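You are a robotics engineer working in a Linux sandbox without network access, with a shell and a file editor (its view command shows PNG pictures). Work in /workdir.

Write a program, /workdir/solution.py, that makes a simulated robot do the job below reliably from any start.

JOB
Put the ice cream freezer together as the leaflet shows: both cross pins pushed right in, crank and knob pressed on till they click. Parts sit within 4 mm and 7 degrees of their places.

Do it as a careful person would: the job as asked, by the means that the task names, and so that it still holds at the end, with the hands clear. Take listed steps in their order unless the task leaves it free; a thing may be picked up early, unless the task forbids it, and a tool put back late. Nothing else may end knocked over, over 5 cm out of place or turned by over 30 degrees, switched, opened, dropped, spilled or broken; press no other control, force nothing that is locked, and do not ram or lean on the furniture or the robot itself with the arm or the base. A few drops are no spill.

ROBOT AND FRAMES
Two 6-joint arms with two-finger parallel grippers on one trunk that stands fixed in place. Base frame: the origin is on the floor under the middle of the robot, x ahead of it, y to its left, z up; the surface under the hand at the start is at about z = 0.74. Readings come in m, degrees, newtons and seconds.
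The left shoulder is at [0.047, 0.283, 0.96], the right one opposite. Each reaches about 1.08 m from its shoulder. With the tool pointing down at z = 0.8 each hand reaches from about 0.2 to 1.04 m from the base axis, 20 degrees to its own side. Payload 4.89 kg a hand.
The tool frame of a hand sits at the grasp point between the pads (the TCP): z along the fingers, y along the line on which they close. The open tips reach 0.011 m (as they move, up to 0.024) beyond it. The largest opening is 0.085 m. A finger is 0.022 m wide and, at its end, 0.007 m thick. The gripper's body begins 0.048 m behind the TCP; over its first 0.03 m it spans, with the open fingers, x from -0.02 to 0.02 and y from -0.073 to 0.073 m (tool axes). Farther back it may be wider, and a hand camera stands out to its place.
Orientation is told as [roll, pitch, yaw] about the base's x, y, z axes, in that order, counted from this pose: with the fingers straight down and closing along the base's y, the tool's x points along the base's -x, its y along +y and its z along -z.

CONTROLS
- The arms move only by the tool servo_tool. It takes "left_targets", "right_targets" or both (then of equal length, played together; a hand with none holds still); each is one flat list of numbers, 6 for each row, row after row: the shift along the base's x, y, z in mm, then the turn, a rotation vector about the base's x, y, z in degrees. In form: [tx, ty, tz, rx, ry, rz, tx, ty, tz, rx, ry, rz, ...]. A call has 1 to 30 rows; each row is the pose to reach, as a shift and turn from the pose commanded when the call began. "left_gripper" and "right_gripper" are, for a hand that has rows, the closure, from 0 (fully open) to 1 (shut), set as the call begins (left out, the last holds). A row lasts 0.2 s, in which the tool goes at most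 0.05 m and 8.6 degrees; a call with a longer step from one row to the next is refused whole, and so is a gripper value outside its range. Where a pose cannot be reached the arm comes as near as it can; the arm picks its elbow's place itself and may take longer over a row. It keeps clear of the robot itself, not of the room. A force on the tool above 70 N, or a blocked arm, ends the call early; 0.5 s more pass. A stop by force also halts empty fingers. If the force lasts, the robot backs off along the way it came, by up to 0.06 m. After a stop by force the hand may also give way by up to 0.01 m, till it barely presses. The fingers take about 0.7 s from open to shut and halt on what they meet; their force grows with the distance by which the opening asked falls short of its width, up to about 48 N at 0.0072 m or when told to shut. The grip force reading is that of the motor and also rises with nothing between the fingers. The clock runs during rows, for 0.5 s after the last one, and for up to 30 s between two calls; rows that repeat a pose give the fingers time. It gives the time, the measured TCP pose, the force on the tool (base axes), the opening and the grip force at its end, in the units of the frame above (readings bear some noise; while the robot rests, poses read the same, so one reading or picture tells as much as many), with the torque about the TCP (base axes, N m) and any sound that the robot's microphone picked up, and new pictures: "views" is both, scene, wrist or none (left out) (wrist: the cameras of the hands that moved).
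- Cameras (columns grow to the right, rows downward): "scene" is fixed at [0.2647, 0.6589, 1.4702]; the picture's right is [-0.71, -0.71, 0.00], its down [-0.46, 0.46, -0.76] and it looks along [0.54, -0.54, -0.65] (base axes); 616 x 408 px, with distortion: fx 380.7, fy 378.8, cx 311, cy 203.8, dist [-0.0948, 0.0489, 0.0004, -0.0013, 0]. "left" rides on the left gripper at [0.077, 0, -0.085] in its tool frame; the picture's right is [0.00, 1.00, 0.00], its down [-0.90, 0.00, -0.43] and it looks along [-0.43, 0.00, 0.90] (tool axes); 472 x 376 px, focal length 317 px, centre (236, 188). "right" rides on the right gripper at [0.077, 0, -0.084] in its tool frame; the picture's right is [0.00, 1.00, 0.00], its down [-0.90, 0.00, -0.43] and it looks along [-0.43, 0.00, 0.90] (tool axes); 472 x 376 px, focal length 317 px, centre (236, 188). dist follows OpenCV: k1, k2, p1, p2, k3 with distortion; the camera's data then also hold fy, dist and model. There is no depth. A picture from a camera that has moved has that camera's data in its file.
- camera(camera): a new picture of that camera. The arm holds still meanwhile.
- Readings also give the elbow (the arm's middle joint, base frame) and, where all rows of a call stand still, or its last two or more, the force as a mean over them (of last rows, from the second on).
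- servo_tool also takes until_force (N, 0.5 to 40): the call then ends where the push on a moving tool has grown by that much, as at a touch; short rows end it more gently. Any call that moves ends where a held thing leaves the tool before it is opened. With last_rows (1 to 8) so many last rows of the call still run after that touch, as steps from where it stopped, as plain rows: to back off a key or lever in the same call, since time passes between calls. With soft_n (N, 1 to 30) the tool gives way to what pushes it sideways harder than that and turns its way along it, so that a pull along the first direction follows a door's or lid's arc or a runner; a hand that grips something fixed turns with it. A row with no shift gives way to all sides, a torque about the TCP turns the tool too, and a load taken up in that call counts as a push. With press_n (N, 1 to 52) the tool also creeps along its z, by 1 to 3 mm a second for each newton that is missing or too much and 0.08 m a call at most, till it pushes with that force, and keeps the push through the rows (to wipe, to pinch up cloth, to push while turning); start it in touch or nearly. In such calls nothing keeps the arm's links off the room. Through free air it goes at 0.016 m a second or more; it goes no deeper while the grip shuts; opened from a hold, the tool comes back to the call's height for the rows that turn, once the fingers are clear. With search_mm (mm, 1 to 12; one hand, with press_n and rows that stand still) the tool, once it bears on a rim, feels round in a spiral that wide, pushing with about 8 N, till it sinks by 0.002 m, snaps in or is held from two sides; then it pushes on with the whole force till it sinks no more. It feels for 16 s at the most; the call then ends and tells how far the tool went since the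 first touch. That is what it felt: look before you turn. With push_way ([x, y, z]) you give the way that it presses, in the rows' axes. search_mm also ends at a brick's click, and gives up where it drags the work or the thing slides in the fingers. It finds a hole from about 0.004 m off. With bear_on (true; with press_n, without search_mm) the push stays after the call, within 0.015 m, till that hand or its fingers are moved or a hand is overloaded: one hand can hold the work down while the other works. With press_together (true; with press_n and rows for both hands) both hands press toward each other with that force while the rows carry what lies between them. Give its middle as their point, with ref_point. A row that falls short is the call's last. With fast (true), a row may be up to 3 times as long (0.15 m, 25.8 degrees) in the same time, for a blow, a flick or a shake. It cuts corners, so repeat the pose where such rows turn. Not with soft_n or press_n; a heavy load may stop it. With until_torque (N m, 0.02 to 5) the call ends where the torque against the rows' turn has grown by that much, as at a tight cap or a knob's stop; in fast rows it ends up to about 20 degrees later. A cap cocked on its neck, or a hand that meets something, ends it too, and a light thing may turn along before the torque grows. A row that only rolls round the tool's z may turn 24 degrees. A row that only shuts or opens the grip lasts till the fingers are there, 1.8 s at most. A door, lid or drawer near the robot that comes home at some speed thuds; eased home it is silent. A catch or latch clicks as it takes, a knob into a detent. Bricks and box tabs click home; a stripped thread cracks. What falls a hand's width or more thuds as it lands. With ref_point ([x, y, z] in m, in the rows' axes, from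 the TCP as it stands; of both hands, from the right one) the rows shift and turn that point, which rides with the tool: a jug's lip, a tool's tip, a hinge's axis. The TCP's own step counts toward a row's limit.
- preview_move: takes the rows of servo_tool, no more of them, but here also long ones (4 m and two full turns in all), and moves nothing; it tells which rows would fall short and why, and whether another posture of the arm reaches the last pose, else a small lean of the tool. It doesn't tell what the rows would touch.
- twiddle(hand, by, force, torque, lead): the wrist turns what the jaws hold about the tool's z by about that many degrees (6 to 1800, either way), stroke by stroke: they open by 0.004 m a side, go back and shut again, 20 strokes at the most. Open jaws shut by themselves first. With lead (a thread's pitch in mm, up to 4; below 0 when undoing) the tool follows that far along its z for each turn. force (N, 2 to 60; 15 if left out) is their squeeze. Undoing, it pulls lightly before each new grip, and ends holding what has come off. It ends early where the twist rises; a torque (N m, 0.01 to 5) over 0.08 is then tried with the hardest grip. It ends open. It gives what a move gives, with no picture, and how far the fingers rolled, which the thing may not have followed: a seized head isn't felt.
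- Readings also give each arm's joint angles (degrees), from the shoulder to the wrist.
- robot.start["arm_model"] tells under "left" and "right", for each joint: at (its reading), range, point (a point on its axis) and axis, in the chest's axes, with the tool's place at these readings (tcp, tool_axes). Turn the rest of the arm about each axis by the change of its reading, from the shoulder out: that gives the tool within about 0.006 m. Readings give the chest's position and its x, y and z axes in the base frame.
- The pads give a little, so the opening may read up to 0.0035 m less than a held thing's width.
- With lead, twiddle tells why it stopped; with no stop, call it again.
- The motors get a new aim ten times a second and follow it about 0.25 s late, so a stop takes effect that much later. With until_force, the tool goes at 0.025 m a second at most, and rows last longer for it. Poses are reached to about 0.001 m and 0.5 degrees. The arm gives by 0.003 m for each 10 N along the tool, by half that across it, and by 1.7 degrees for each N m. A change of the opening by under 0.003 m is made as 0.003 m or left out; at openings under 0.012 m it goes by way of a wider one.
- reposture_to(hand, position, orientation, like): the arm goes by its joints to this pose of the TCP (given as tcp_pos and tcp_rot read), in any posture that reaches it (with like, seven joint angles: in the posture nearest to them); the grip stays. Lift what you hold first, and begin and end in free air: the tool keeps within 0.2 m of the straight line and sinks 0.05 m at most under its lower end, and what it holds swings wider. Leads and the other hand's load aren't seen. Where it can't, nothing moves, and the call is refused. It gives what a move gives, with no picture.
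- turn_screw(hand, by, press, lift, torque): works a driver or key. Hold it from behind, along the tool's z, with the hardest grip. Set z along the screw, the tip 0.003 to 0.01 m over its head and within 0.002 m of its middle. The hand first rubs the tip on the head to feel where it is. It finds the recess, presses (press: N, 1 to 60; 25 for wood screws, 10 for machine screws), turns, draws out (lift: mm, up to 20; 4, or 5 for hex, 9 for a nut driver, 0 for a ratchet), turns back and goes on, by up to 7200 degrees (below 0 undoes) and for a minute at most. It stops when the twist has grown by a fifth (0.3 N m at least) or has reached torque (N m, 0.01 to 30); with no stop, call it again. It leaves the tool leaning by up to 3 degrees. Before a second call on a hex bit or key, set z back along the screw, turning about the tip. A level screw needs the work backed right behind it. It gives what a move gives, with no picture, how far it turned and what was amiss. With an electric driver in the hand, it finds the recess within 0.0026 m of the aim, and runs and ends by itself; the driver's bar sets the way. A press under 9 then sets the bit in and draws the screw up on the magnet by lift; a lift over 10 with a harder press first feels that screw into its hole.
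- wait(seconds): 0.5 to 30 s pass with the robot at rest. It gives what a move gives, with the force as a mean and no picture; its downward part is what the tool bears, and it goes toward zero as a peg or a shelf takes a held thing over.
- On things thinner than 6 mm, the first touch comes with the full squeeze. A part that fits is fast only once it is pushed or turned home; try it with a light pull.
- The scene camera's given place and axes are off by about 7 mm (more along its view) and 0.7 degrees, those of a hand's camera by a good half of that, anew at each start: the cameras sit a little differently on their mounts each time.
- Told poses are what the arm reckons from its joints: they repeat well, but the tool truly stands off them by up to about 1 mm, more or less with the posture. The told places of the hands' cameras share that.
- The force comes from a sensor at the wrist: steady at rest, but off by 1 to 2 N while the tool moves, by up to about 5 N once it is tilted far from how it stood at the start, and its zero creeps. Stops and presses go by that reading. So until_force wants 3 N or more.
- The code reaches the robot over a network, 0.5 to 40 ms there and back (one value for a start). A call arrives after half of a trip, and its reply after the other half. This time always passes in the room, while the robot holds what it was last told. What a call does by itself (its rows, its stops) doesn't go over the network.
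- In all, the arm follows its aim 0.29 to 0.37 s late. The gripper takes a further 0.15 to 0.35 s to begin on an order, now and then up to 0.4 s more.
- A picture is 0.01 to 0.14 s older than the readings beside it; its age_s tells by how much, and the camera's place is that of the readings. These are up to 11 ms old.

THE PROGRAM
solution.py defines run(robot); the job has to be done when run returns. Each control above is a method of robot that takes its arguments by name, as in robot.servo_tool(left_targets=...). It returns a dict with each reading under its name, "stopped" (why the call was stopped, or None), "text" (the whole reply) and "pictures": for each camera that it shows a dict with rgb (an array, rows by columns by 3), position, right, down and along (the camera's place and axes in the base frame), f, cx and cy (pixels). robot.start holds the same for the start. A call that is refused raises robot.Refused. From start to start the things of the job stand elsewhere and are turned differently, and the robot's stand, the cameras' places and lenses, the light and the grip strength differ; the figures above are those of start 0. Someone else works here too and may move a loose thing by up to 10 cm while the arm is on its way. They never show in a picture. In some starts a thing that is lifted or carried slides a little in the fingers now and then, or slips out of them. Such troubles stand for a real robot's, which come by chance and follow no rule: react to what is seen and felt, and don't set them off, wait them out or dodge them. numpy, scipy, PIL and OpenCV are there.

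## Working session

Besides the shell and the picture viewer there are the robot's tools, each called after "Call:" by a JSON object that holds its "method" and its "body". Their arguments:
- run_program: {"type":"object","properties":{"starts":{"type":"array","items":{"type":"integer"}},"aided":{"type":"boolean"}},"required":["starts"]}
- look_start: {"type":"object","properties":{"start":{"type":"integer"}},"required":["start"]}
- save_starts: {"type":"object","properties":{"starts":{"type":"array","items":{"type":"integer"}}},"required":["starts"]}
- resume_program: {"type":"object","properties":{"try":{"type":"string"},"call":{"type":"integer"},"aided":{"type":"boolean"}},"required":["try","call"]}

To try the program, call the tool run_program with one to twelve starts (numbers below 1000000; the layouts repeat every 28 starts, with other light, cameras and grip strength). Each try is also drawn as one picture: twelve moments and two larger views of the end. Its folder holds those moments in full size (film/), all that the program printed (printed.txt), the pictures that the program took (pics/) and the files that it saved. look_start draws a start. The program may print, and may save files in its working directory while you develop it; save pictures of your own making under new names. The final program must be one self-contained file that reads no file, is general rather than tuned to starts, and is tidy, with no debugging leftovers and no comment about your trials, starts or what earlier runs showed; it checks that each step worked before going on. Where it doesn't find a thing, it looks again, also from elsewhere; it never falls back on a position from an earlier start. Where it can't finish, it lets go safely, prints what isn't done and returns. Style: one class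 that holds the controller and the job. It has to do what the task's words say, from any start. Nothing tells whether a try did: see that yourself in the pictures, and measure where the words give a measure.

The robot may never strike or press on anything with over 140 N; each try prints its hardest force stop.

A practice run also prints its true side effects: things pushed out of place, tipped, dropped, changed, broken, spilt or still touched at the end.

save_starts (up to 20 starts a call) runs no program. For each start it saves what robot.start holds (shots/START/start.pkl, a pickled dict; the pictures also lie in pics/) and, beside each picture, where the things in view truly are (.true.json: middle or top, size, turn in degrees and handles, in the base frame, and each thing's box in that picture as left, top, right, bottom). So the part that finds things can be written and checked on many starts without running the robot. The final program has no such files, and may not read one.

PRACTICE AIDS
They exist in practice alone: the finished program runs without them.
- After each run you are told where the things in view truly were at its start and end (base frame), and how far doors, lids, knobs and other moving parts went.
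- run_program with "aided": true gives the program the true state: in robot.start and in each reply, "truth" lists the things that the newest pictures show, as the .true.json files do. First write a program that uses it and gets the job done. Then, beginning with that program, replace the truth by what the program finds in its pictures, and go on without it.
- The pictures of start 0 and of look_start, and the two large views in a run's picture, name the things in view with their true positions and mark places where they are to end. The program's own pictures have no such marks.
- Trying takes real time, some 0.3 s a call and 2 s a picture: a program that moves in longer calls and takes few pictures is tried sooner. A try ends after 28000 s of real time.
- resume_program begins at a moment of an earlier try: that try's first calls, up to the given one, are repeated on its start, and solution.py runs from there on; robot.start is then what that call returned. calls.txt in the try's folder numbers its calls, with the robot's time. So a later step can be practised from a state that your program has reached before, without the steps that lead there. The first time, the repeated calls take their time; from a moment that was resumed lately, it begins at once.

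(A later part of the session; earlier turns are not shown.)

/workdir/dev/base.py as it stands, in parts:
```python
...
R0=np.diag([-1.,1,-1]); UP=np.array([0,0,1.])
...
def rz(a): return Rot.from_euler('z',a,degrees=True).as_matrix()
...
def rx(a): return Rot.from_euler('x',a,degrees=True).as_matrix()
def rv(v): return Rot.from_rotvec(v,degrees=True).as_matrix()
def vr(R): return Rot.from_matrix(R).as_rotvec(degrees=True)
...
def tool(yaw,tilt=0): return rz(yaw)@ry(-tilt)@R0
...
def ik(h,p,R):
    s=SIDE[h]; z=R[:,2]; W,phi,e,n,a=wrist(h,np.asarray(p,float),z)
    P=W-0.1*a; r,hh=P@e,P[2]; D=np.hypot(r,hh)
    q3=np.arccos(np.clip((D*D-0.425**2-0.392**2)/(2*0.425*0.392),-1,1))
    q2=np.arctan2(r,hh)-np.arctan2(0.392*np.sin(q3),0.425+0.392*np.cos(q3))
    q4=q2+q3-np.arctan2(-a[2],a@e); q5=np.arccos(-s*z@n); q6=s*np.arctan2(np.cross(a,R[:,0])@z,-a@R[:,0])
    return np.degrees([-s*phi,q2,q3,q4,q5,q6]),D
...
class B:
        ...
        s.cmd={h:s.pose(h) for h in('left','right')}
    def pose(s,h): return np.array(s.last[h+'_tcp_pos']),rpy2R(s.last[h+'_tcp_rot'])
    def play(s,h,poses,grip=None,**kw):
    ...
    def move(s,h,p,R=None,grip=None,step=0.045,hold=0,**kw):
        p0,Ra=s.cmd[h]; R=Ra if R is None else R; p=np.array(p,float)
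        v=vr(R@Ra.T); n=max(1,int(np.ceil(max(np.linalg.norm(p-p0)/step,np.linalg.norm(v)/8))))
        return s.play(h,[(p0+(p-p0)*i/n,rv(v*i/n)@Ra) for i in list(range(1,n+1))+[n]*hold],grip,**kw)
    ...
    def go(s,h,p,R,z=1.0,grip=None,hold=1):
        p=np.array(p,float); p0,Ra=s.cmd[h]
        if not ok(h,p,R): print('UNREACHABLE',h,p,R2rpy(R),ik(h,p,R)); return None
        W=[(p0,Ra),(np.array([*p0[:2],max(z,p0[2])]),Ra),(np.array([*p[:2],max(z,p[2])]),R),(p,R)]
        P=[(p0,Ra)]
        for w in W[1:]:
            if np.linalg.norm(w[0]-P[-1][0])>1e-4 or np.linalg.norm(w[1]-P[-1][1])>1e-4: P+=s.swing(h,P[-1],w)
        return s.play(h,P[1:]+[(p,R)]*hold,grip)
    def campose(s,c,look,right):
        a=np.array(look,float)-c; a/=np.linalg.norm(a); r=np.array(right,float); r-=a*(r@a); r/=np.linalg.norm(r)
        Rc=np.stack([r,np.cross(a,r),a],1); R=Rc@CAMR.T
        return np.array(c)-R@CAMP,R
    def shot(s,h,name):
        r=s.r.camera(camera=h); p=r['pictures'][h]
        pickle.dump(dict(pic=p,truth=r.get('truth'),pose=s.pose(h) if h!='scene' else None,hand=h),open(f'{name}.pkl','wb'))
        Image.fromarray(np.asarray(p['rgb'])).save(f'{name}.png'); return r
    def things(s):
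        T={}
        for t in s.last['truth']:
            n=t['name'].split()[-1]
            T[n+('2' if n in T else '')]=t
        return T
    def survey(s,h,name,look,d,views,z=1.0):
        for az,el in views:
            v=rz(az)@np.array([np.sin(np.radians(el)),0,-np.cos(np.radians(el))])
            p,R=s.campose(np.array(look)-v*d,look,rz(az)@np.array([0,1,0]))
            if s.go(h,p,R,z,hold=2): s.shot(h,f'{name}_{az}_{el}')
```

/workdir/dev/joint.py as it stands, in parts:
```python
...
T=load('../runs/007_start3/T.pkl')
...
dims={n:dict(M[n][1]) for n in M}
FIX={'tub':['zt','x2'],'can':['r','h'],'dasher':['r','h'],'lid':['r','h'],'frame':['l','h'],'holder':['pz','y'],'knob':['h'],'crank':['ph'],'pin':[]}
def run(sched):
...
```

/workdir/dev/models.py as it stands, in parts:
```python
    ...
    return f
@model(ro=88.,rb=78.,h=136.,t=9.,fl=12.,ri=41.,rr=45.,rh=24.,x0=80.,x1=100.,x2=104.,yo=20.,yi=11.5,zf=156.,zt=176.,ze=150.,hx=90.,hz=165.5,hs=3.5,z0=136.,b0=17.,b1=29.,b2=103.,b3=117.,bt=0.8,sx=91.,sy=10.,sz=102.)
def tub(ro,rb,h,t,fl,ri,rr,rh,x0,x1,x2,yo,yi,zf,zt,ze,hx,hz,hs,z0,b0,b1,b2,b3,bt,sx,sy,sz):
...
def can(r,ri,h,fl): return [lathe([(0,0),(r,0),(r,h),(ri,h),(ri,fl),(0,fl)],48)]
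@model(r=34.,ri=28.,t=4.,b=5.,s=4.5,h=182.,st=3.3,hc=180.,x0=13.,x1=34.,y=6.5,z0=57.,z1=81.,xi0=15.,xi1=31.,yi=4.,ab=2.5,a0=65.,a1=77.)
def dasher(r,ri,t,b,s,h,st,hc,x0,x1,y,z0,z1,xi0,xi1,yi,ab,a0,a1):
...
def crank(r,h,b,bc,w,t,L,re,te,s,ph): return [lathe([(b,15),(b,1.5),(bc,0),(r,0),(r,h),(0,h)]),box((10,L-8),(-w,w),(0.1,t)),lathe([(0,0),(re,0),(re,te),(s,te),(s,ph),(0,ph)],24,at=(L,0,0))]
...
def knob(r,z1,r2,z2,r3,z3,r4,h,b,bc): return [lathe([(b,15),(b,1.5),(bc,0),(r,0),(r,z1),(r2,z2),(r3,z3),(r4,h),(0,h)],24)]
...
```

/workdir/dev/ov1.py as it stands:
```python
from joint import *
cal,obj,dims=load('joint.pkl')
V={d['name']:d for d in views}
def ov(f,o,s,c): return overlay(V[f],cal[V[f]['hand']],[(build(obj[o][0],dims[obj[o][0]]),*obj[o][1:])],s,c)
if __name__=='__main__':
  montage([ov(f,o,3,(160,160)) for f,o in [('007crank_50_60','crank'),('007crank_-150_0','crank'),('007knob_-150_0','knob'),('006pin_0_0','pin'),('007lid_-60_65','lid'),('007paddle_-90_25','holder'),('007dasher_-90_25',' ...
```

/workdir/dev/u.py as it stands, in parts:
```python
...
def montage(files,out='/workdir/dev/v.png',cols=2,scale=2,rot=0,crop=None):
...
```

View /workdir/dev/v.png

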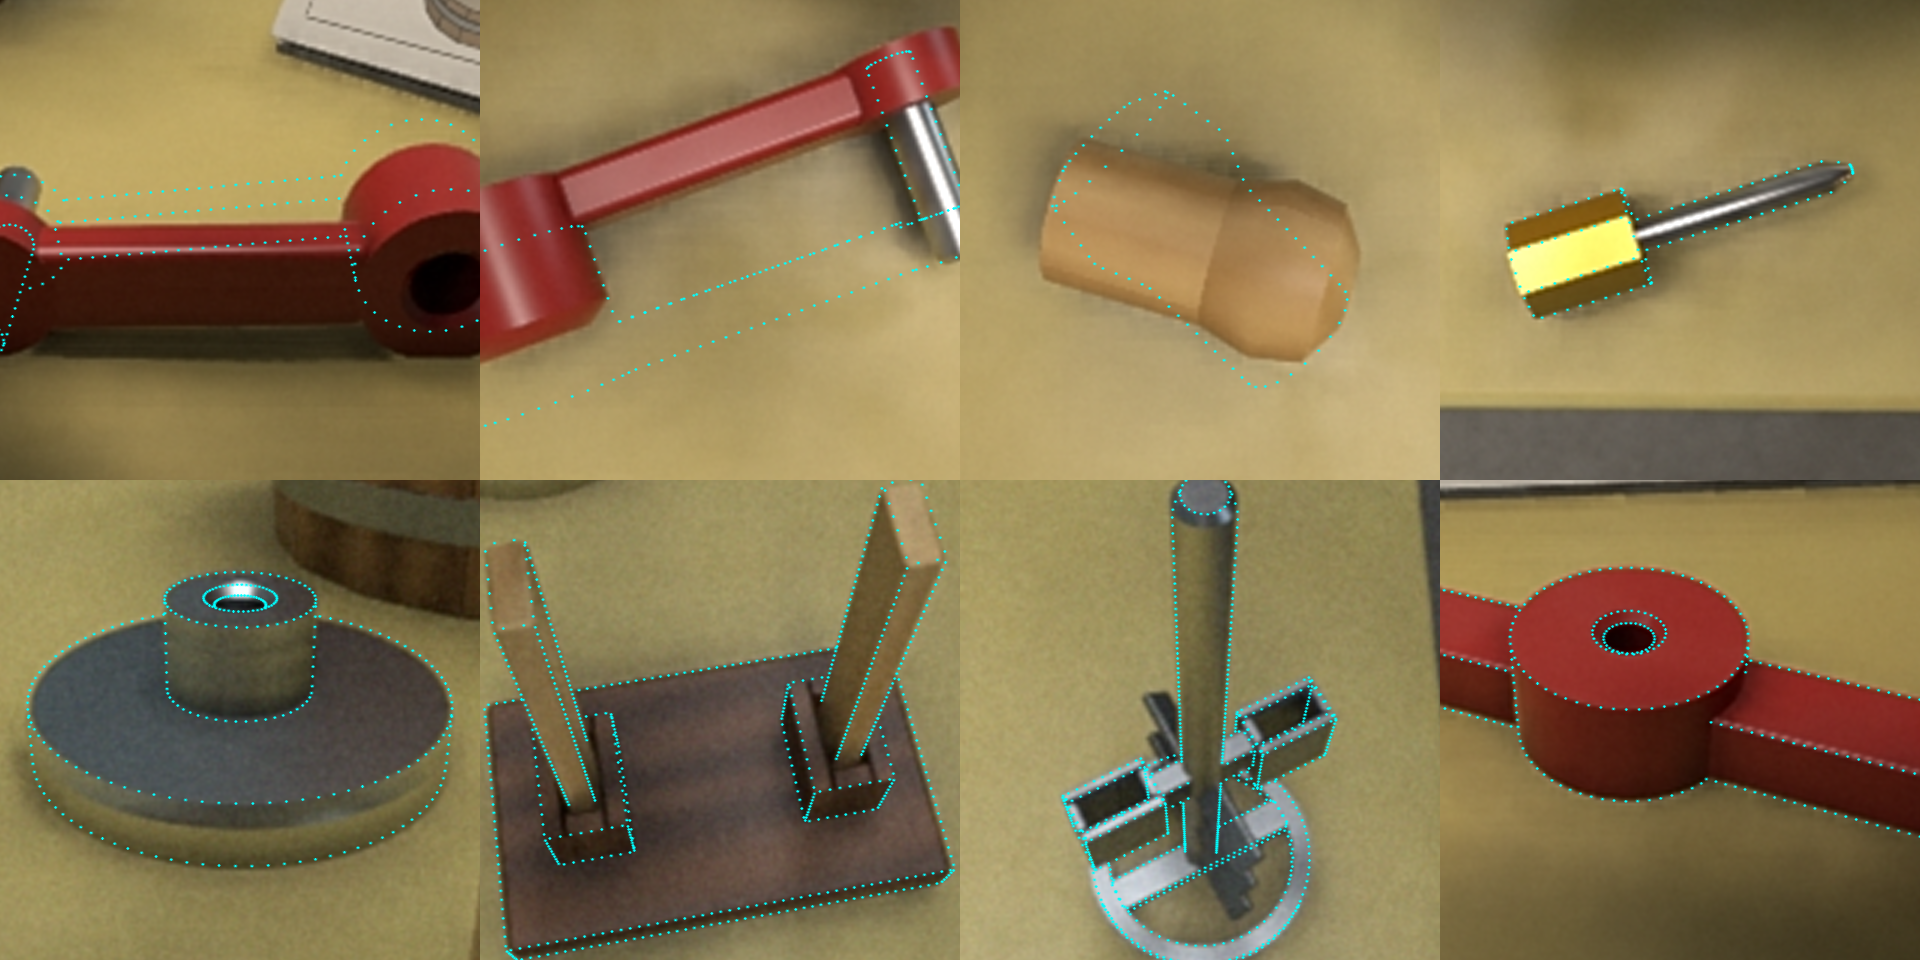

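```bash
cd /workdir/dev; sed -i 's/ri=41.,rr=45.,rh=24./ri=41.,rr=45.,rh=26./; s/fl=12./fl=15./; s/b0=17.,b1=29.,b2=103.,b3=117./b0=20.5,b1=34.5,b2=101.,b3=115./; s/x0=80.,x1=100./x0=77.,x1=99.5/; s/hx=90.,hz=165.5/hx=88.,hz=166./; s/z0=57.,z1=81./z0=60.,z1=83./; s/xi0=15.,xi1=31./xi0=15.5,xi1=31./' models.py; sed -i "s/'dasher':\['r','h'\]/'dasher':['r','h','xi0','xi1']/; s/'tub':\['zt','x2'\]/'tub':['zt','x2']/" joint.py; KY=-76 python3 joint.py x 2>&1 | sed 's/np.float64//g'; python3 -c "
from ov1 import *
a=[ov(f,o,3,(160,160)) for f,o in [('007crank_50_60','crank'),('007crank_-150_0','crank'),('007knob_-150_0','knob'),('007dasher_-150_5','dasher')]]
x=ov('007lug_86_45','tub',3,None)[::-1,::-1]
a+=[x[560:1040,560:1040][::-1,::-1],x[30:510,140:620][::-1,::-1]]
a+=[ov('007lug_30_60','tub',3,None)[::-1,::-1][470:950,460:940][::-1,::-1],ov('007can_0_0','can',2,(240,240))]
montage([np.ascontiguousarray(i) for i in a],cols=4,scale=1)"
```

```text
{'left': array([ 0.0407, -0.3498,  7.9108, -0.1311,  0.4307, -0.5247]), 'right': array([ 1.2174, -0.5922,  0.293 ,  0.3623,  0.1831, -0.3746])} {'can': ((0.51), (0.95)), 'frame': ((0.63), (0.93)), 'pin2': ((0.7), (0.83)), 'crank': ((0.59), (1.01)), 'knob': ((0.34), (1.7)), 'tub': ((0.51), (1.02)), 'pin': ((0.59), (0.8)), 'dasher': ((0.51), (0.89)), 'lid': ((0.54), (0.98)), 'holder': ((0.54), (0.97))}
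{'left': array([ 0.0093, -0.5118,  8.3425, -0.1527,  0.4705, -0.5929]), 'right': array([ 1.1438, -0.8048,  0.2774,  0.2907,  0.2146, -0.3097])} {'can': ((0.47), (0.43)), 'frame': ((0.51), (0.55)), 'pin2': ((0.53), (0.54)), 'crank': ((0.45), (0.61)), 'knob': ((0.27), (0.79)), 'tub': ((0.41), (0.55)), 'pin': ((0.49), (0.48)), 'dasher': ((0.42), (0.49)), 'lid': ((0.41), (0.59)), 'holder': ((0.46), (0.52))}
tub {'ro': 89.1, 'rb': 77.7, 'h': 135.2, 't': 10.0, 'fl': 15.1, 'ri': 43.2, 'rr': 43.2, 'rh': 25.3, 'x0': 77.1, 'x1': 99.3, 'x2': 104.0, 'yo': 20.5, 'yi': 13.2, 'zf': 157.0, 'zt': 176.0, 'ze': 150.2, 'hx': 88.4, 'hz': 166.5, 'hs': 3.2, 'z0': 136.1, 'b0': 20.6, 'b1': 34.6, 'b2': 101.6, 'b3': 114.7, 'bt': 0.6, 'sx': 92.4, 'sy': 12.1, 'sz': 101.8}
can {'r': 39.0, 'ri': 35.9, 'h': 116.0, 'fl': 4.6}
dasher {'r': 34.0, 'ri': 28.8, 't': 4.5, 'b': 4.9, 's': 4.9, 'h': 182.0, 'st': 3.6, 'hc': 177.2, 'x0': 12.9, 'x1': 33.5, 'y': 6.4, 'z0': 60.4, 'z1': 83.8, 'xi0': 15.5, 'xi1': 31.0, 'yi': 4.2, 'ab': 3.0, 'a0': 68.5, 'a1': 79.4}
lid {'r': 42.5, 't': 12.5, 's': 14.8, 'h': 32.0, 'b': 5.1, 'bc': 7.2}
frame {'l': 99.0, 'w': 10.7, 't': 15.5, 'r': 23.9, 'h': 24.0, 'b': 5.2, 'bc': 7.4, 'hx': 88.1, 'hz': 8.0, 'hs': 3.8}
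pin {'r': 9.0, 'l': 19.8, 's': 2.7, 'sl': 34.6, 'tl': 38.0, 'tr': 0.9}
crank {'r': 12.7, 'h': 19.6, 'b': 5.4, 'bc': 5.1, 'w': 6.0, 't': 8.6, 'L': 65.7, 're': 10.9, 'te': 9.0, 's': 3.8, 'ph': 33.0}
knob {'r': 10.5, 'z1': 21.5, 'r2': 11.9, 'z2': 32.8, 'r3': 11.0, 'z3': 45.3, 'r4': 10.9, 'h': 45.0, 'b': 4.7, 'bc': 5.2}
holder {'x': 29.1, 'y': 50.0, 't': 13.7, 'd': 28.1, 'sx': 12.6, 'sy': 8.5, 'sz': 35.4, 'px': 6.7, 'py': 2.7, 'pz': 114.0}
tub [0.9314 0.0335 0.74  ] [-0.     -0.0001 -4.1451]
can [0.7012 0.2955 0.74  ] [ 0. -0. 78.]
dasher [0.7274 0.0988 0.74  ] [ 0.      0.     28.6612]
lid [0.9408 0.1977 0.74  ] [ -0.   0. -74.]
frame [ 0.938  -0.3801  0.74  ] [-0.     -0.     68.6566]
holder [0.8844 0.3295 0.74  ] [  0.      -0.     -79.2421]
pin [ 0.6771 -0.0824  0.7485] [ -0.      0.    -72.515]
pin2 [ 0.7764 -0.2547  0.7485] [-0.     -0.     -2.9711]
crank [ 0.9393 -0.2348  0.7532] [ 87.4693   1.2069 140.6997]
knob [ 0.7146 -0.3254  0.7489] [ 43.4006  85.009  -34.9702]
```

View /workdir/dev/v.png

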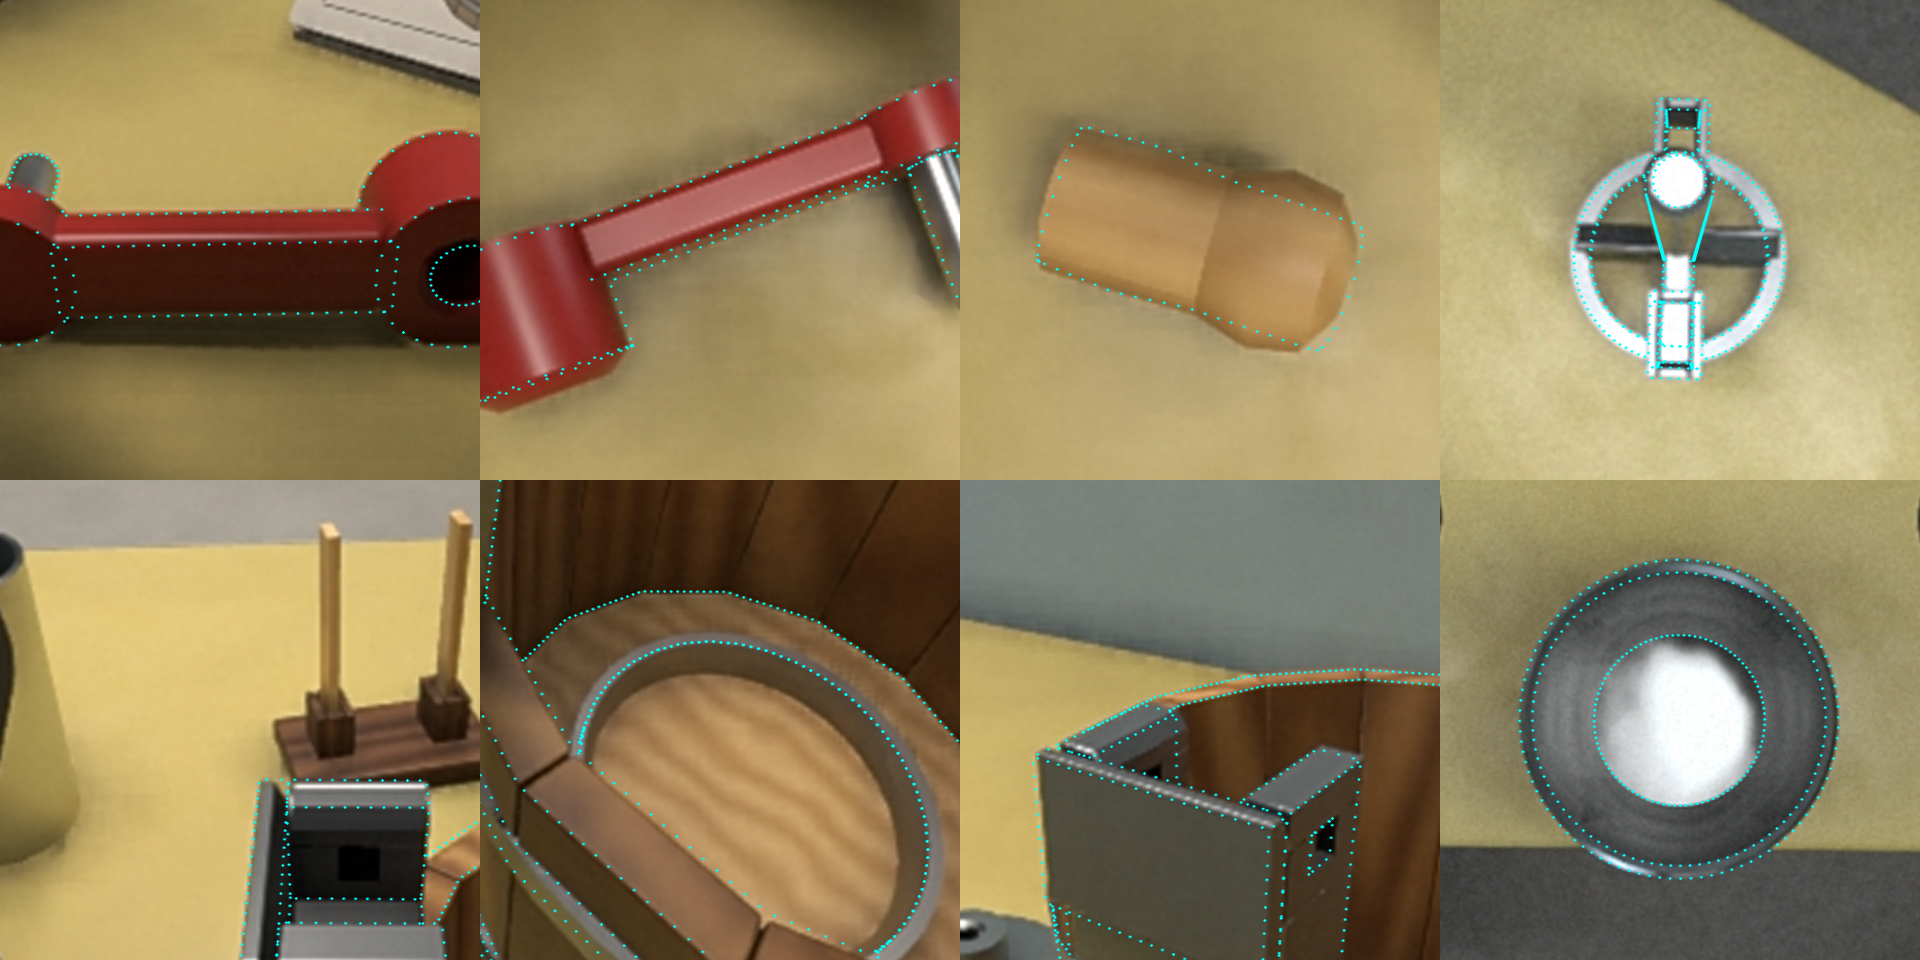

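```bash
cd /workdir
cat > dev/e1.py <<'E'
def run(robot):
    b=B(robot); T=b.things(); h='left'
    def rep(tag):
        L=b.last; print(tag,L['t'],L['stopped'],L[h+'_tcp_pos'],L[h+'_tcp_rot'],'F',L[h+'_wrist_force'],'T',L[h+'_torque'],'w',L[h+'_width'],L[h+'_gripper_force'],{k:v for k,v in L.items() if k not in robot.start and 'allow' not in k})
    def tru(n):
        r=robot.camera(camera='scene'); print('   ',[t for t in r['truth'] if n in t['name']])
    t=T['tub']; c=np.array([*t['centre'][:2],0.74]); Rt=rz(t['yaw'])
    b.go('right',[0.5,-0.55,1.1],R0)
    # wall grip on the +y side
    p=c+Rt@[0,0.081,0.135-0.012]; R=tool(t['yaw'])
    b.go(h,p+[0,0,0.06],R,grip=0.6); rep('above')
    b.move(h,p,hold=2); rep('down')
    b.move(h,p,grip=1,hold=6); rep('grip'); print(b.last['text'])
    b.move(h,p+[0,0,0.03],step=0.005,hold=3); rep('lift'); tru('tub'); b.shot('scene','lift')
    b.move(h,p+[0,0,0.03],hold=10); rep('lift'); tru('tub')
    b.move(h,p+[0,0,0.002],step=0.005,hold=3); rep('low'); tru('tub')
    P=[(c+rz(-a)@(p+[0,0,0.002]-c)+[-0.0005*a,0,0],rz(-a)@R) for a in np.arange(3,61,3)]
    b.play(h,P+[P[-1]]*2); rep('turn'); tru('tub')
    b.move(h,P[-1][0]-[0,0,0.002],hold=2); rep('dn')
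    b.move(h,b.cmd[h][0],grip=0.6,hold=4); rep('rel'); tru('tub')
    b.move(h,b.cmd[h][0]+[0,0,0.1])
    # photograph the left hand with the right camera
    b.go(h,[0.6,0.1,1.08],tool(0,0))
    for g in (0,0.5,0.85,1):
        b.move(h,b.cmd[h][0],grip=g,hold=5); rep(f'g{g}'); b.shot(h,f'own{g}')
    p,R=b.campose(np.array([0.58,-0.17,1.14]),[0.58,0.1,1.14],[-1,0,0]); 
    b.go('right',p,R); b.shot('right','hand_side')
    b.go(h,[0.6,0.1,1.08],tool(-90,0),hold=3); b.shot('right','hand_front1'); print(b.pose(h))
    for g in (0.6,0):
        b.move(h,b.cmd[h][0],grip=g,hold=5); b.shot('right',f'hand_front{g}')
    b.go(h,[0.6,0.1,1.08],tool(90,0),hold=3); b.shot('right','hand_back')
E
cat dev/base.py dev/e1.py > solution.py
```

```text
(no output)
```

Call:
{"method": "run_program", "body": {"starts": [1], "aided": true}}

```text
start 1: the program ran to its end; ended at 62 s after 37 calls; force stops 0; side effects: none; picture: runs/008_start1/film.png
truly, at the start (base frame, m): ice cream freezer tub middle [0.774, 0.009, 0.828], turned 12.0 degrees; cream can middle [0.862, 0.207, 0.798], turned 177.0 degrees; freezer dasher middle [0.964, 0.137, 0.831], turned 101.0 degrees; beech paddle middle [0.813, 0.362, 0.804], turned -59.0 degrees; beech paddle middle [0.861, 0.39, 0.804], turned -59.0 degrees; can lid middle [0.681, 0.336, 0.756], turned -36.0 degrees; crank frame middle [0.884, -0.317, 0.752], turned -102.0 degrees; cross pin middle [0.663, -0.154, 0.748], turned 80.0 degrees; cross pin middle [0.697, -0.223, 0.748], turned 127.0 degrees; freezer crank middle [0.775, -0.163, 0.752], turned -109.0 degrees; crank knob middle [0.742, -0.388, 0.753], turned -130.0 degrees
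truly, at the end (base frame, m): ice cream freezer tub middle [0.748, 0.005, 0.828], turned -45.0 degrees; cream can middle [0.862, 0.207, 0.798], turned 177.0 degrees; freezer dasher middle [0.964, 0.137, 0.831], turned 101.0 degrees; beech paddle middle [0.813, 0.362, 0.804], turned -59.0 degrees; beech paddle middle [0.861, 0.39, 0.804], turned -59.0 degrees; can lid middle [0.681, 0.336, 0.756], turned -36.0 degrees; crank frame middle [0.884, -0.317, 0.752], turned -102.0 degrees; cross pin middle [0.663, -0.154, 0.748], turned 80.0 degrees; cross pin middle [0.697, -0.223, 0.748], turned 127.0 degrees; freezer crank middle [0.775, -0.163, 0.752], turned -109.0 degrees; crank knob middle [0.742, -0.388, 0.753], turned -130.0 degrees
15], 'right_mean force': [0.16, 0.44, -0.18]}
    [{'name': 'ice cream freezer tub', 'centre': [0.774, 0.012, 0.85], 'size': [0.208, 0.175, 0.176], 'yaw': 12.0, 'tilt': 5, 'foot_top_z': [0.755, 0.946]}]
low 17.0 None [0.7582, 0.0889, 0.8688] [-1.8, -0.1, 11.9] F [-1.4, 1.8, -1.6] T [0.05, -0.04, -0.08] w 0.0097 47.7 {'left_mean force': [-0.89, 2.01, -2.13], 'right_mean force': [0.19, 0.45, -0.16]}
    [{'name': 'ice cream freezer tub', 'centre': [0.775, 0.01, 0.831], 'size': [0.208, 0.175, 0.176], 'yaw': 12.0, 'tilt': 2, 'foot_top_z': [0.74, 0.922]}]
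turn 22.2 None [0.8037, 0.0627, 0.8681] [-1.9, -1.0, -47.0] F [1.9, -3.6, 0.6] T [-0.11, 0.51, 0.48] w 0.0101 47.9 {'left_mean force': [1.91, -3.45, 0.45], 'right_mean force': [0.18, 0.45, -0.05]}
    [{'name': 'ice cream freezer tub', 'centre': [0.747, 0.005, 0.831], 'size': [0.208, 0.175, 0.176], 'yaw': -47.0, 'tilt': 2, 'foot_top_z': [0.738, 0.924]}]
dn 23.6 None [0.8045, 0.0626, 0.8677] [-2.0, -0.9, -47.2] F [3.0, -3.2, 2.7] T [-0.44, 0.87, 0.53] w 0.0101 47.2 {'left_mean force': [2.39, -3.5, 2.21], 'right_mean force': [0.18, 0.42, -0.08]}
rel 26.0 None [0.8043, 0.0626, 0.8685] [-2.3, -1.3, -46.9] F [0.2, -0.4, -0.1] T [0.05, 0.03, -0.02] w 0.0346 0.0 {'left_mean force': [0.4, -0.39, -1.63], 'left hand out of reach, approached as far as the arm can': "row 1 (row 1: the arm can't take that pose from this posture; short by 0.0 m and 3.0 degrees)", 'right_mean force': [0.14, 0.36, -0.02]}
    [{'name': 'ice cream freezer tub', 'centre': [0.748, 0.005, 0.828], 'size': [0.208, 0.175, 0.176], 'yaw': -45.0, 'tilt': 0, 'foot_top_z': [0.74, 0.916]}]
g0 32.5 None [0.6, 0.1, 1.08] [-2.2, -1.3, 1.0] F [-0.5, 0.0, 0.4] T [0.02, -0.06, 0.01] w 0.085 0.1 {'left_mean force': [-0.34, -0.12, 0.09], 'right_mean force': [0.1, 0.28, 0.01]}
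g0.5 35.1 None [0.6, 0.1, 1.08] [-2.2, -1.3, 1.0] F [-0.6, -0.1, 0.0] T [0.02, -0.08, 0.01] w 0.0428 0.0 {'left_mean force': [-0.39, -0.11, 0.12], 'right_mean force': [0.1, 0.27, -0.02]}
g0.85 37.8 None [0.6, 0.1, 1.08] [-2.2, -1.3, 1.0] F [-0.2, -0.2, 0.3] T [0.04, -0.03, 0.01] w 0.013 0.0 {'left_mean force': [-0.36, -0.11, 0.14], 'right_mean force': [0.09, 0.27, 0.0]}
g1 40.3 None [0.6, 0.1, 1.08] [-2.2, -1.3, 1.0] F [-0.3, -0.1, 0.0] T [0.02, -0.05, 0.02] w 0.0 38.7 {'left_mean force': [-0.36, -0.09, 0.13], 'right_mean force': [0.07, 0.29, 0.01]}
(array([0.6004, 0.0997, 1.0804]), array([[-0.0209,  0.9989, -0.0414],
       [ 0.9995,  0.02  , -0.0235],
       [-0.0227, -0.0419, -0.9989]]))
```

```bash
cd /workdir/dev; head -32 ../runs/008_start1/printed.txt | cut -c1-260; python3 -c "
from u import *
D='../runs/008_start1/'
montage([D+f'{n}.png' for n in ['hand_side','hand_front1','hand_front0.6','hand_front0','hand_back','own0.5','own0.85','own1']],'v.png',4,1,180)
"
```

```text
above 4.3 None [0.7573, 0.0884, 0.9231] [-0.2, 0.0, 11.8] F [-0.1, 0.0, 0.3] T [-0.01, -0.01, 0.0] w 0.0346 0.1 {}
down 5.8 None [0.7574, 0.0883, 0.8632] [-0.2, 0.0, 11.8] F [0.4, -0.8, -0.2] T [0.1, 0.07, -0.01] w 0.0346 0.1 {'left_mean force': [0.75, -0.79, -0.49], 'right_mean force': [0.15, 0.45, -0.15]}
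grip 8.5 None [0.7571, 0.0878, 0.8645] [-2.2, 0.0, 11.9] F [0.2, -2.4, 1.3] T [-1.19, -0.48, -0.06] w 0.0101 47.3 {'left_mean force': [-0.05, -1.3, 1.38], 'right_mean force': [0.15, 0.45, -0.17]}
t: 8.5
left_tcp_pos: [0.7571, 0.0878, 0.8645]
left_tcp_rot: [-2.2, 0.0, 11.9]
left_wrist_force: [0.2, -2.4, 1.3]
left_mean force: [-0.05, -1.3, 1.38]
left_torque: [-1.19, -0.48, -0.06]
left_width: 0.0101
left_gripper_force: 47.3
left_joint angles: [14.9, 44.3, 0.0, 69.7, 115.1, 88.0, 26.8]
left_elbow: [0.345, 0.337, 1.2641]
right_tcp_pos: [0.5002, -0.5498, 1.0997]
right_tcp_rot: [-0.1, 0.0, -0.1]
right_wrist_force: [0.2, 0.6, -0.1]
right_mean force: [0.15, 0.45, -0.17]
right_torque: [-0.08, 0.02, -0.02]
right_width: 0.0853
right_gripper_force: 0.0
right_joint angles: [-33.3, -6.9, 0.0, 102.7, 95.9, 90.1, -33.3]
right_elbow: [0.0211, -0.3861, 1.3818]
left joints allow a turn about the tool's z of: [200.0, -140.0]
chest position: [-0.0001, 0.0, 0.9599]
chest axes: [[1.0, 0.0, 0.0001], [0.0, 1.0, 0.0], [-0.0001, 0.0, 1.0]]
lift 11.2 None [0.7572, 0.0886, 0.8926] [0.3, 0.1, 12.0] F [1.1, -0.7, -11.0] T [0.85, 0.33, -0.01] w 0.0101 48.2 {'left_mean force': [0.47, -0.43, -10.86], 'right_mean force': [0.13, 0.44, -0.18]}
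    [{'name': 'ice cream freezer tub', 'centre': [0.774, 0.012, 0.85], 'size': [0.208, 0.175, 0.176], 'yaw': 12.0, 'tilt': 5, 'foot_top_z': [0.755, 0.946]}]
lift 14.4 None [0.7572, 0.0886, 0.8926] [0.3, 0.1, 12.0] F [1.2, -0.5, -11.0] T [0.82, 0.35, -0.01] w 0.0101 47.9 {'left_mean force': [1.02, -0.39, -11.15], 'right_mean force': [0.16, 0.44, -0.18]}
    [{'name': 'ice cream freezer tub', 'centre': [0.774, 0.012, 0.85], 'size': [0.208, 0.175, 0.176], 'yaw': 12.0, 'tilt': 5, 'foot_top_z': [0.755, 0.946]}]
low 17.0 None [0.7582, 0.0889, 0.8688] [-1.8, -0.1, 11.9] F [-1.4, 1.8, -1.6] T [0.05, -0.04, -0.08] w 0.0097 47.7 {'left_mean force': [-0.89, 2.01, -2.13], 'right_mean force': [0.19, 0.45, -0.16]}
    [{'name': 'ice cream freezer tub', 'centre': [0.775, 0.01, 0.831], 'size': [0.208, 0.175, 0.176], 'yaw': 12.0, 'tilt': 2, 'foot_top_z': [0.74, 0.922]}]
turn 22.2 None [0.8037, 0.0627, 0.8681] [-1.9, -1.0, -47.0] F [1.9, -3.6, 0.6] T [-0.11, 0.51, 0.48] w 0.0101 47.9 {'left_mean force': [1.91, -3.45, 0.45], 'right_mean force': [0.18, 0.45, -0.05]}
```

View /workdir/dev/v.png

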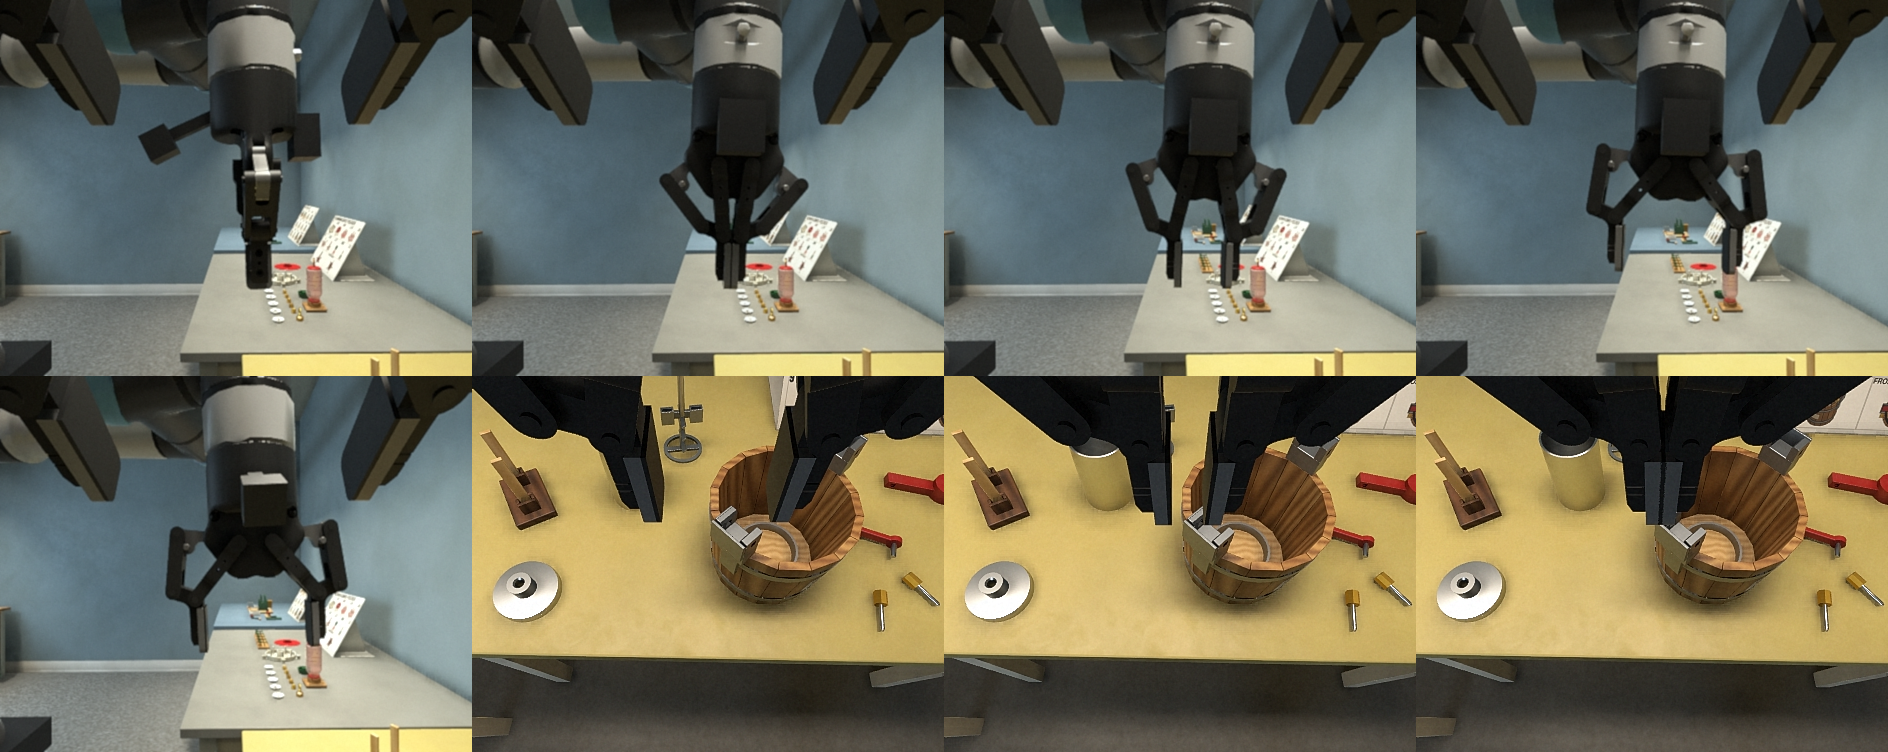

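```bash
cd /workdir
cat >> dev/base.py <<'E'
class X(B):
    def play(s,h,poses,grip=None,**kw):
        p0,Ra=s.cmd[h]
        r=B.play(s,h,poses,grip,**kw)
        for k in r:
            if 'reach' in k: print('   !!',k,r[k])
        s.cmd[h]=s.pose(h); return r
    def fine(s,h,p,R=None):
        R=s.cmd[h][1] if R is None else R
        s.move(h,p,R,hold=2,step=0.02)
        if np.linalg.norm(s.cmd[h][0]-p)>0.0003 or np.linalg.norm(vr(R@s.cmd[h][1].T))>0.2: s.move(h,p,R,hold=2)
    def rel(s,h,d,**k): return s.move(h,s.cmd[h][0]+np.array(d,float),**k)
    def grip(s,h,w): return s.rel(h,[0,0,0],grip=float(np.clip(1-w/0.0853,0,1)),hold=4)
    def rep(s,h,tag):
        L=s.last; print(tag,L['t'],L['stopped'],L[h+'_tcp_pos'],L[h+'_tcp_rot'],'F',L[h+'_wrist_force'],'T',L[h+'_torque'],'w',L[h+'_width'],L[h+'_gripper_force'],{k:v for k,v in L.items() if not any(q in k for q in('allow','mean','tcp_','wrist_f','_torque','width','gripper_f','joint','elbow','chest','truth','pict','text','stopped')) and k!='t'})
    def tru(s,*names,cam='scene'):
        r=s.r.camera(camera=cam); T={}
        for t in r['truth']:
            n=t['name'].split()[-1]; T[n+('2' if n in T else '')]=t
        for n in names: print('     ',n,{k:v for k,v in T.get(n,{}).items() if k not in('name','size')})
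        return T
def tip(w): return 0.0245-0.0135*(w/0.085)**2.5
E
cat > dev/e1.py <<'E'
def run(robot):
    b=X(robot); T=b.things(); h='left'
    t=T['tub']; c=np.array([*t['centre'][:2],0.74]); Rt=rz(t['yaw'])
    b.go('right',[0.5,-0.55,1.1],R0)
    G=rz(22.5)@np.array([0,0.081,0.135-0.010]); GR=rz(22.5)@rx(-4.8)@R0
    b.go(h,c+Rt@G+[0,0,0.06],Rt@GR,grip=0.6); b.fine(h,c+Rt@G,Rt@GR); b.grip(h,0); b.rep(h,'grip')
    c2=np.array([0.765,0.0,0.74]); P=[]
    b.move(h,c+Rt@G+[0,0,0.02],rv(Rt@rz(22.5)@[-1.8,0,0])@Rt@GR,step=0.005,hold=2); b.rep(h,'up'); b.tru('tub')
    p0,Ra=b.pose(h)
    for u in np.linspace(0,1,25)[1:]: Q=rz(-102*u); P.append((c+(c2-c)*u+Q@(p0-c),Q@Ra))
    b.play(h,P+[P[-1]]*2); b.rel(h,[0,0,-0.03],until_force=7); b.rep(h,'down'); b.grip(h,0.034); b.rel(h,[0,0,0.08]); T=b.tru('tub')
    c=np.array([*T['tub']['centre'][:2],0.74]); ty=T['tub']['yaw']
    # can
    p=np.array([*T['can']['centre'][:2],0.74+0.100]); R=tool(-15,15)
    b.go(h,p+[0,0,0.05],R,grip=0); b.fine(h,p,R); b.rep(h,'at can'); b.grip(h,0); b.rep(h,'grip'); b.rel(h,[0,0,0.03],hold=3); b.rep(h,'up'); b.tru('can')
    R=tool(-10,15); b.go(h,c+[0,0,0.25],R,z=1.03); b.shot(h,'can_over'); b.fine(h,c+[0,0,0.135],R); b.rel(h,[0,0,-0.03],until_force=6); b.rep(h,'can down'); b.grip(h,0.085); b.rel(h,[0,0,0.09],step=0.02); T=b.tru('can','tub')
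    # dasher
    p=np.array([*T['dasher']['centre'][:2],0.74+0.175]); R=tool(0,30); dy=T['dasher']['yaw']
    b.go(h,p+[0,0,0.05],R,grip=0.6); b.fine(h,p,R); b.grip(h,0); b.rep(h,'grip'); b.rel(h,[0,0,0.03],hold=3); b.rep(h,'up'); b.tru('dasher')
    R=tool((ty-dy+90)%180-90,30); b.go(h,c+[0,0,0.33],R,z=1.1); b.shot(h,'dasher_over');b.tru('dasher'); b.fine(h,c+[0,0,0.32],R); b.rel(h,[0,0,-0.14],until_force=5,step=0.02); b.rep(h,'dasher down'); b.grip(h,0.03); b.rel(h,[0,0,0.06],step=0.02,grip=0); T=b.tru('can','dasher')
    b.survey(h,'asm',c+[0,0,0.12],0.2,[(0,10),(0,20),(-60,15),(-150,3)],z=1.02)
E
cat dev/base.py dev/e1.py > solution.py
```

```text
(no output)
```

Call:
{"method": "run_program", "body": {"starts": [1], "aided": true}}

```text
start 1: the program ran to its end; ended at 85 s after 47 calls; force stops 0; side effects: none; picture: runs/009_start1/film.png
truly, at the start (base frame, m): ice cream freezer tub middle [0.774, 0.009, 0.828], turned 12.0 degrees; cream can middle [0.862, 0.207, 0.798], turned 177.0 degrees; freezer dasher middle [0.964, 0.137, 0.831], turned 101.0 degrees; beech paddle middle [0.813, 0.362, 0.804], turned -59.0 degrees; beech paddle middle [0.861, 0.39, 0.804], turned -59.0 degrees; can lid middle [0.681, 0.336, 0.756], turned -36.0 degrees; crank frame middle [0.884, -0.317, 0.752], turned -102.0 degrees; cross pin middle [0.663, -0.154, 0.748], turned 80.0 degrees; cross pin middle [0.697, -0.223, 0.748], turned 127.0 degrees; freezer crank middle [0.775, -0.163, 0.752], turned -109.0 degrees; crank knob middle [0.742, -0.388, 0.753], turned -130.0 degrees
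truly, at the end (base frame, m): ice cream freezer tub middle [0.762, -0.003, 0.828], turned -90.0 degrees; cream can middle [0.761, -0.003, 0.812], turned -178.0 degrees; freezer dasher middle [0.761, -0.003, 0.849], turned 90.0 degrees; beech paddle middle [0.813, 0.362, 0.804], turned -59.0 degrees; beech paddle middle [0.861, 0.39, 0.804], turned -59.0 degrees; can lid middle [0.681, 0.336, 0.756], turned -36.0 degrees; crank frame middle [0.884, -0.317, 0.752], turned -102.0 degrees; cross pin middle [0.663, -0.154, 0.748], turned 80.0 degrees; cross pin middle [0.697, -0.223, 0.748], turned 127.0 degrees; freezer crank middle [0.775, -0.163, 0.752], turned -109.0 degrees; crank knob middle [0.742, -0.388, 0.753], turned -130.0 degrees
 w 0.0101 48.1 {}
      tub {'centre': [0.776, 0.007, 0.85], 'yaw': 12.0, 'tilt': 2, 'foot_top_z': [0.759, 0.941]}
down 20.6 stopped in row 1 (left hand): the force on the tool changed by as much as was asked; the commanded pose now lies on the row's line, as far along as the tool got [0.841, 0.0299, 0.8655] [-7.0, 0.2, -67.5] F [0.6, 1.5, -8.7] T [0.15, -0.82, 0.02] w 0.0101 48.4 {}
      tub {'centre': [0.762, -0.003, 0.828], 'yaw': -90.0, 'tilt': 0, 'foot_top_z': [0.74, 0.916]}
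at can 31.4 None [0.8627, 0.2069, 0.8398] [0.2, -14.7, -14.9] F [-0.5, -1.2, -0.9] T [0.15, -0.1, 0.09] w 0.0853 0.0 {}
grip 33.6 None [0.8627, 0.207, 0.8406] [0.2, -14.7, -14.9] F [-0.4, -0.5, -1.1] T [0.06, -0.05, 0.06] w 0.0763 47.1 {}
up 35.1 None [0.862, 0.2069, 0.8703] [0.2, -14.7, -14.9] F [0.3, -0.8, -3.0] T [0.09, -0.02, 0.05] w 0.0763 47.2 {}
      can {'centre': [0.861, 0.207, 0.828], 'yaw': 177.0, 'tilt': 0, 'foot_top_z': [0.77, 0.886]}
can down 43.7 stopped in row 1 (left hand): the force on the tool changed by as much as was asked; the commanded pose now lies on the row's line, as far along as the tool got [0.7626, -0.0032, 0.8546] [0.0, -15.0, -9.8] F [0.7, -0.6, 0.1] T [0.13, -0.09, 0.04] w 0.0763 47.6 {}
      can {'centre': [0.761, -0.003, 0.812], 'yaw': -178.0, 'tilt': 0, 'foot_top_z': [0.754, 0.87]}
      tub {'centre': [0.762, -0.003, 0.828], 'yaw': -90.0, 'tilt': 0, 'foot_top_z': [0.74, 0.916]}
grip 55.7 None [0.9642, 0.1367, 0.9149] [0.3, -29.6, -0.3] F [0.7, -1.9, -1.9] T [0.34, -0.09, 0.23] w 0.0097 48.0 {}
up 57.2 None [0.964, 0.1371, 0.9447] [0.2, -29.6, -0.2] F [1.4, -1.4, -3.2] T [0.17, 0.03, 0.15] w 0.0097 47.7 {}
      dasher {'centre': [0.964, 0.137, 0.861], 'yaw': 100.0, 'tilt': 0, 'foot_top_z': [0.77, 0.952]}
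      dasher {'centre': [0.763, -0.004, 0.987], 'yaw': 90.0, 'tilt': 1, 'foot_top_z': [0.895, 1.078]}
dasher down 69.4 stopped in row 8 (left hand): the force on the tool changed by as much as was asked; the commanded pose now lies on the row's line, as far along as the tool got [0.7622, -0.0026, 0.9328] [0.1, -29.7, -11.0] F [0.6, -1.8, -0.9] T [0.19, -0.09, 0.19] w 0.0097 48.3 {}
      can {'centre': [0.761, -0.003, 0.812], 'yaw': -178.0, 'tilt': 0, 'foot_top_z': [0.754, 0.87]}
      dasher {'centre': [0.761, -0.003, 0.849], 'yaw': 90.0, 'tilt': 0, 'foot_top_z': [0.758, 0.94]}
UNREACHABLE left [ 0.7788 -0.003   0.9545] [ 0.     15.4939  0.    ] (array([19.7103, 72.1068,  0.    , 57.4806, 84.8311, 19.0459]), np.float64(0.8232311588173379))
```

```bash
cd /workdir; ls runs runs/009_start1; tail -8 runs/009_start1/calls.txt; head -4 runs/009_start1/printed.txt | cut -c1-250; cd dev; python3 -c "
from u import *
D='../runs/009_start1/'
montage([D+f'{n}.png' for n in ['can_over','dasher_over','asm_0_20','asm_-60_15','asm_-150_3']],'v.png',3,1.3,180)
"
```

```text
runs:
002_start1
004_start0
005_start0
006_start3
007_start3
008_start1
009_start1

runs/009_start1:
asm_-150_3.pkl
asm_-150_3.png
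asm_-60_15.pkl
asm_-60_15.png
asm_0_20.pkl
asm_0_20.png
calls.txt
can_over.pkl
can_over.png
dasher_over.pkl
dasher_over.png
film
film.png
pics
printed.txt
solution.py
40 73.5 s servo_tool
41 73.6 s camera
42 76.3 s servo_tool
43 76.4 s camera
44 80.1 s servo_tool
45 80.1 s camera
46 84.7 s servo_tool
47 84.7 s camera
grip 9.8 None [0.728, 0.0764, 0.8652] [-4.5, -0.4, 34.5] F [-1.9, 1.2, 0.6] T [0.2, 0.04, -0.13] w 0.0101 48.2 {}
up 11.8 None [0.7282, 0.0761, 0.8844] [-6.7, 0.2, 34.4] F [0.4, -0.3, -11.3] T [0.74, 0.55, -0.02] w 0.0101 48.1 {}
      tub {'centre': [0.776, 0.007, 0.85], 'yaw': 12.0, 'tilt': 2, 'foot_top_z': [0.759, 0.941]}
down 20.6 stopped in row 1 (left hand): the force on the tool changed by as much as was asked; the commanded pose now lies on the row's line, as far along as the tool got [0.841, 0.0299, 0.8655] [-7.0, 0.2, -67.5] F [0.6, 1.5, -8.7] T [0.15, -0.82, 0
```

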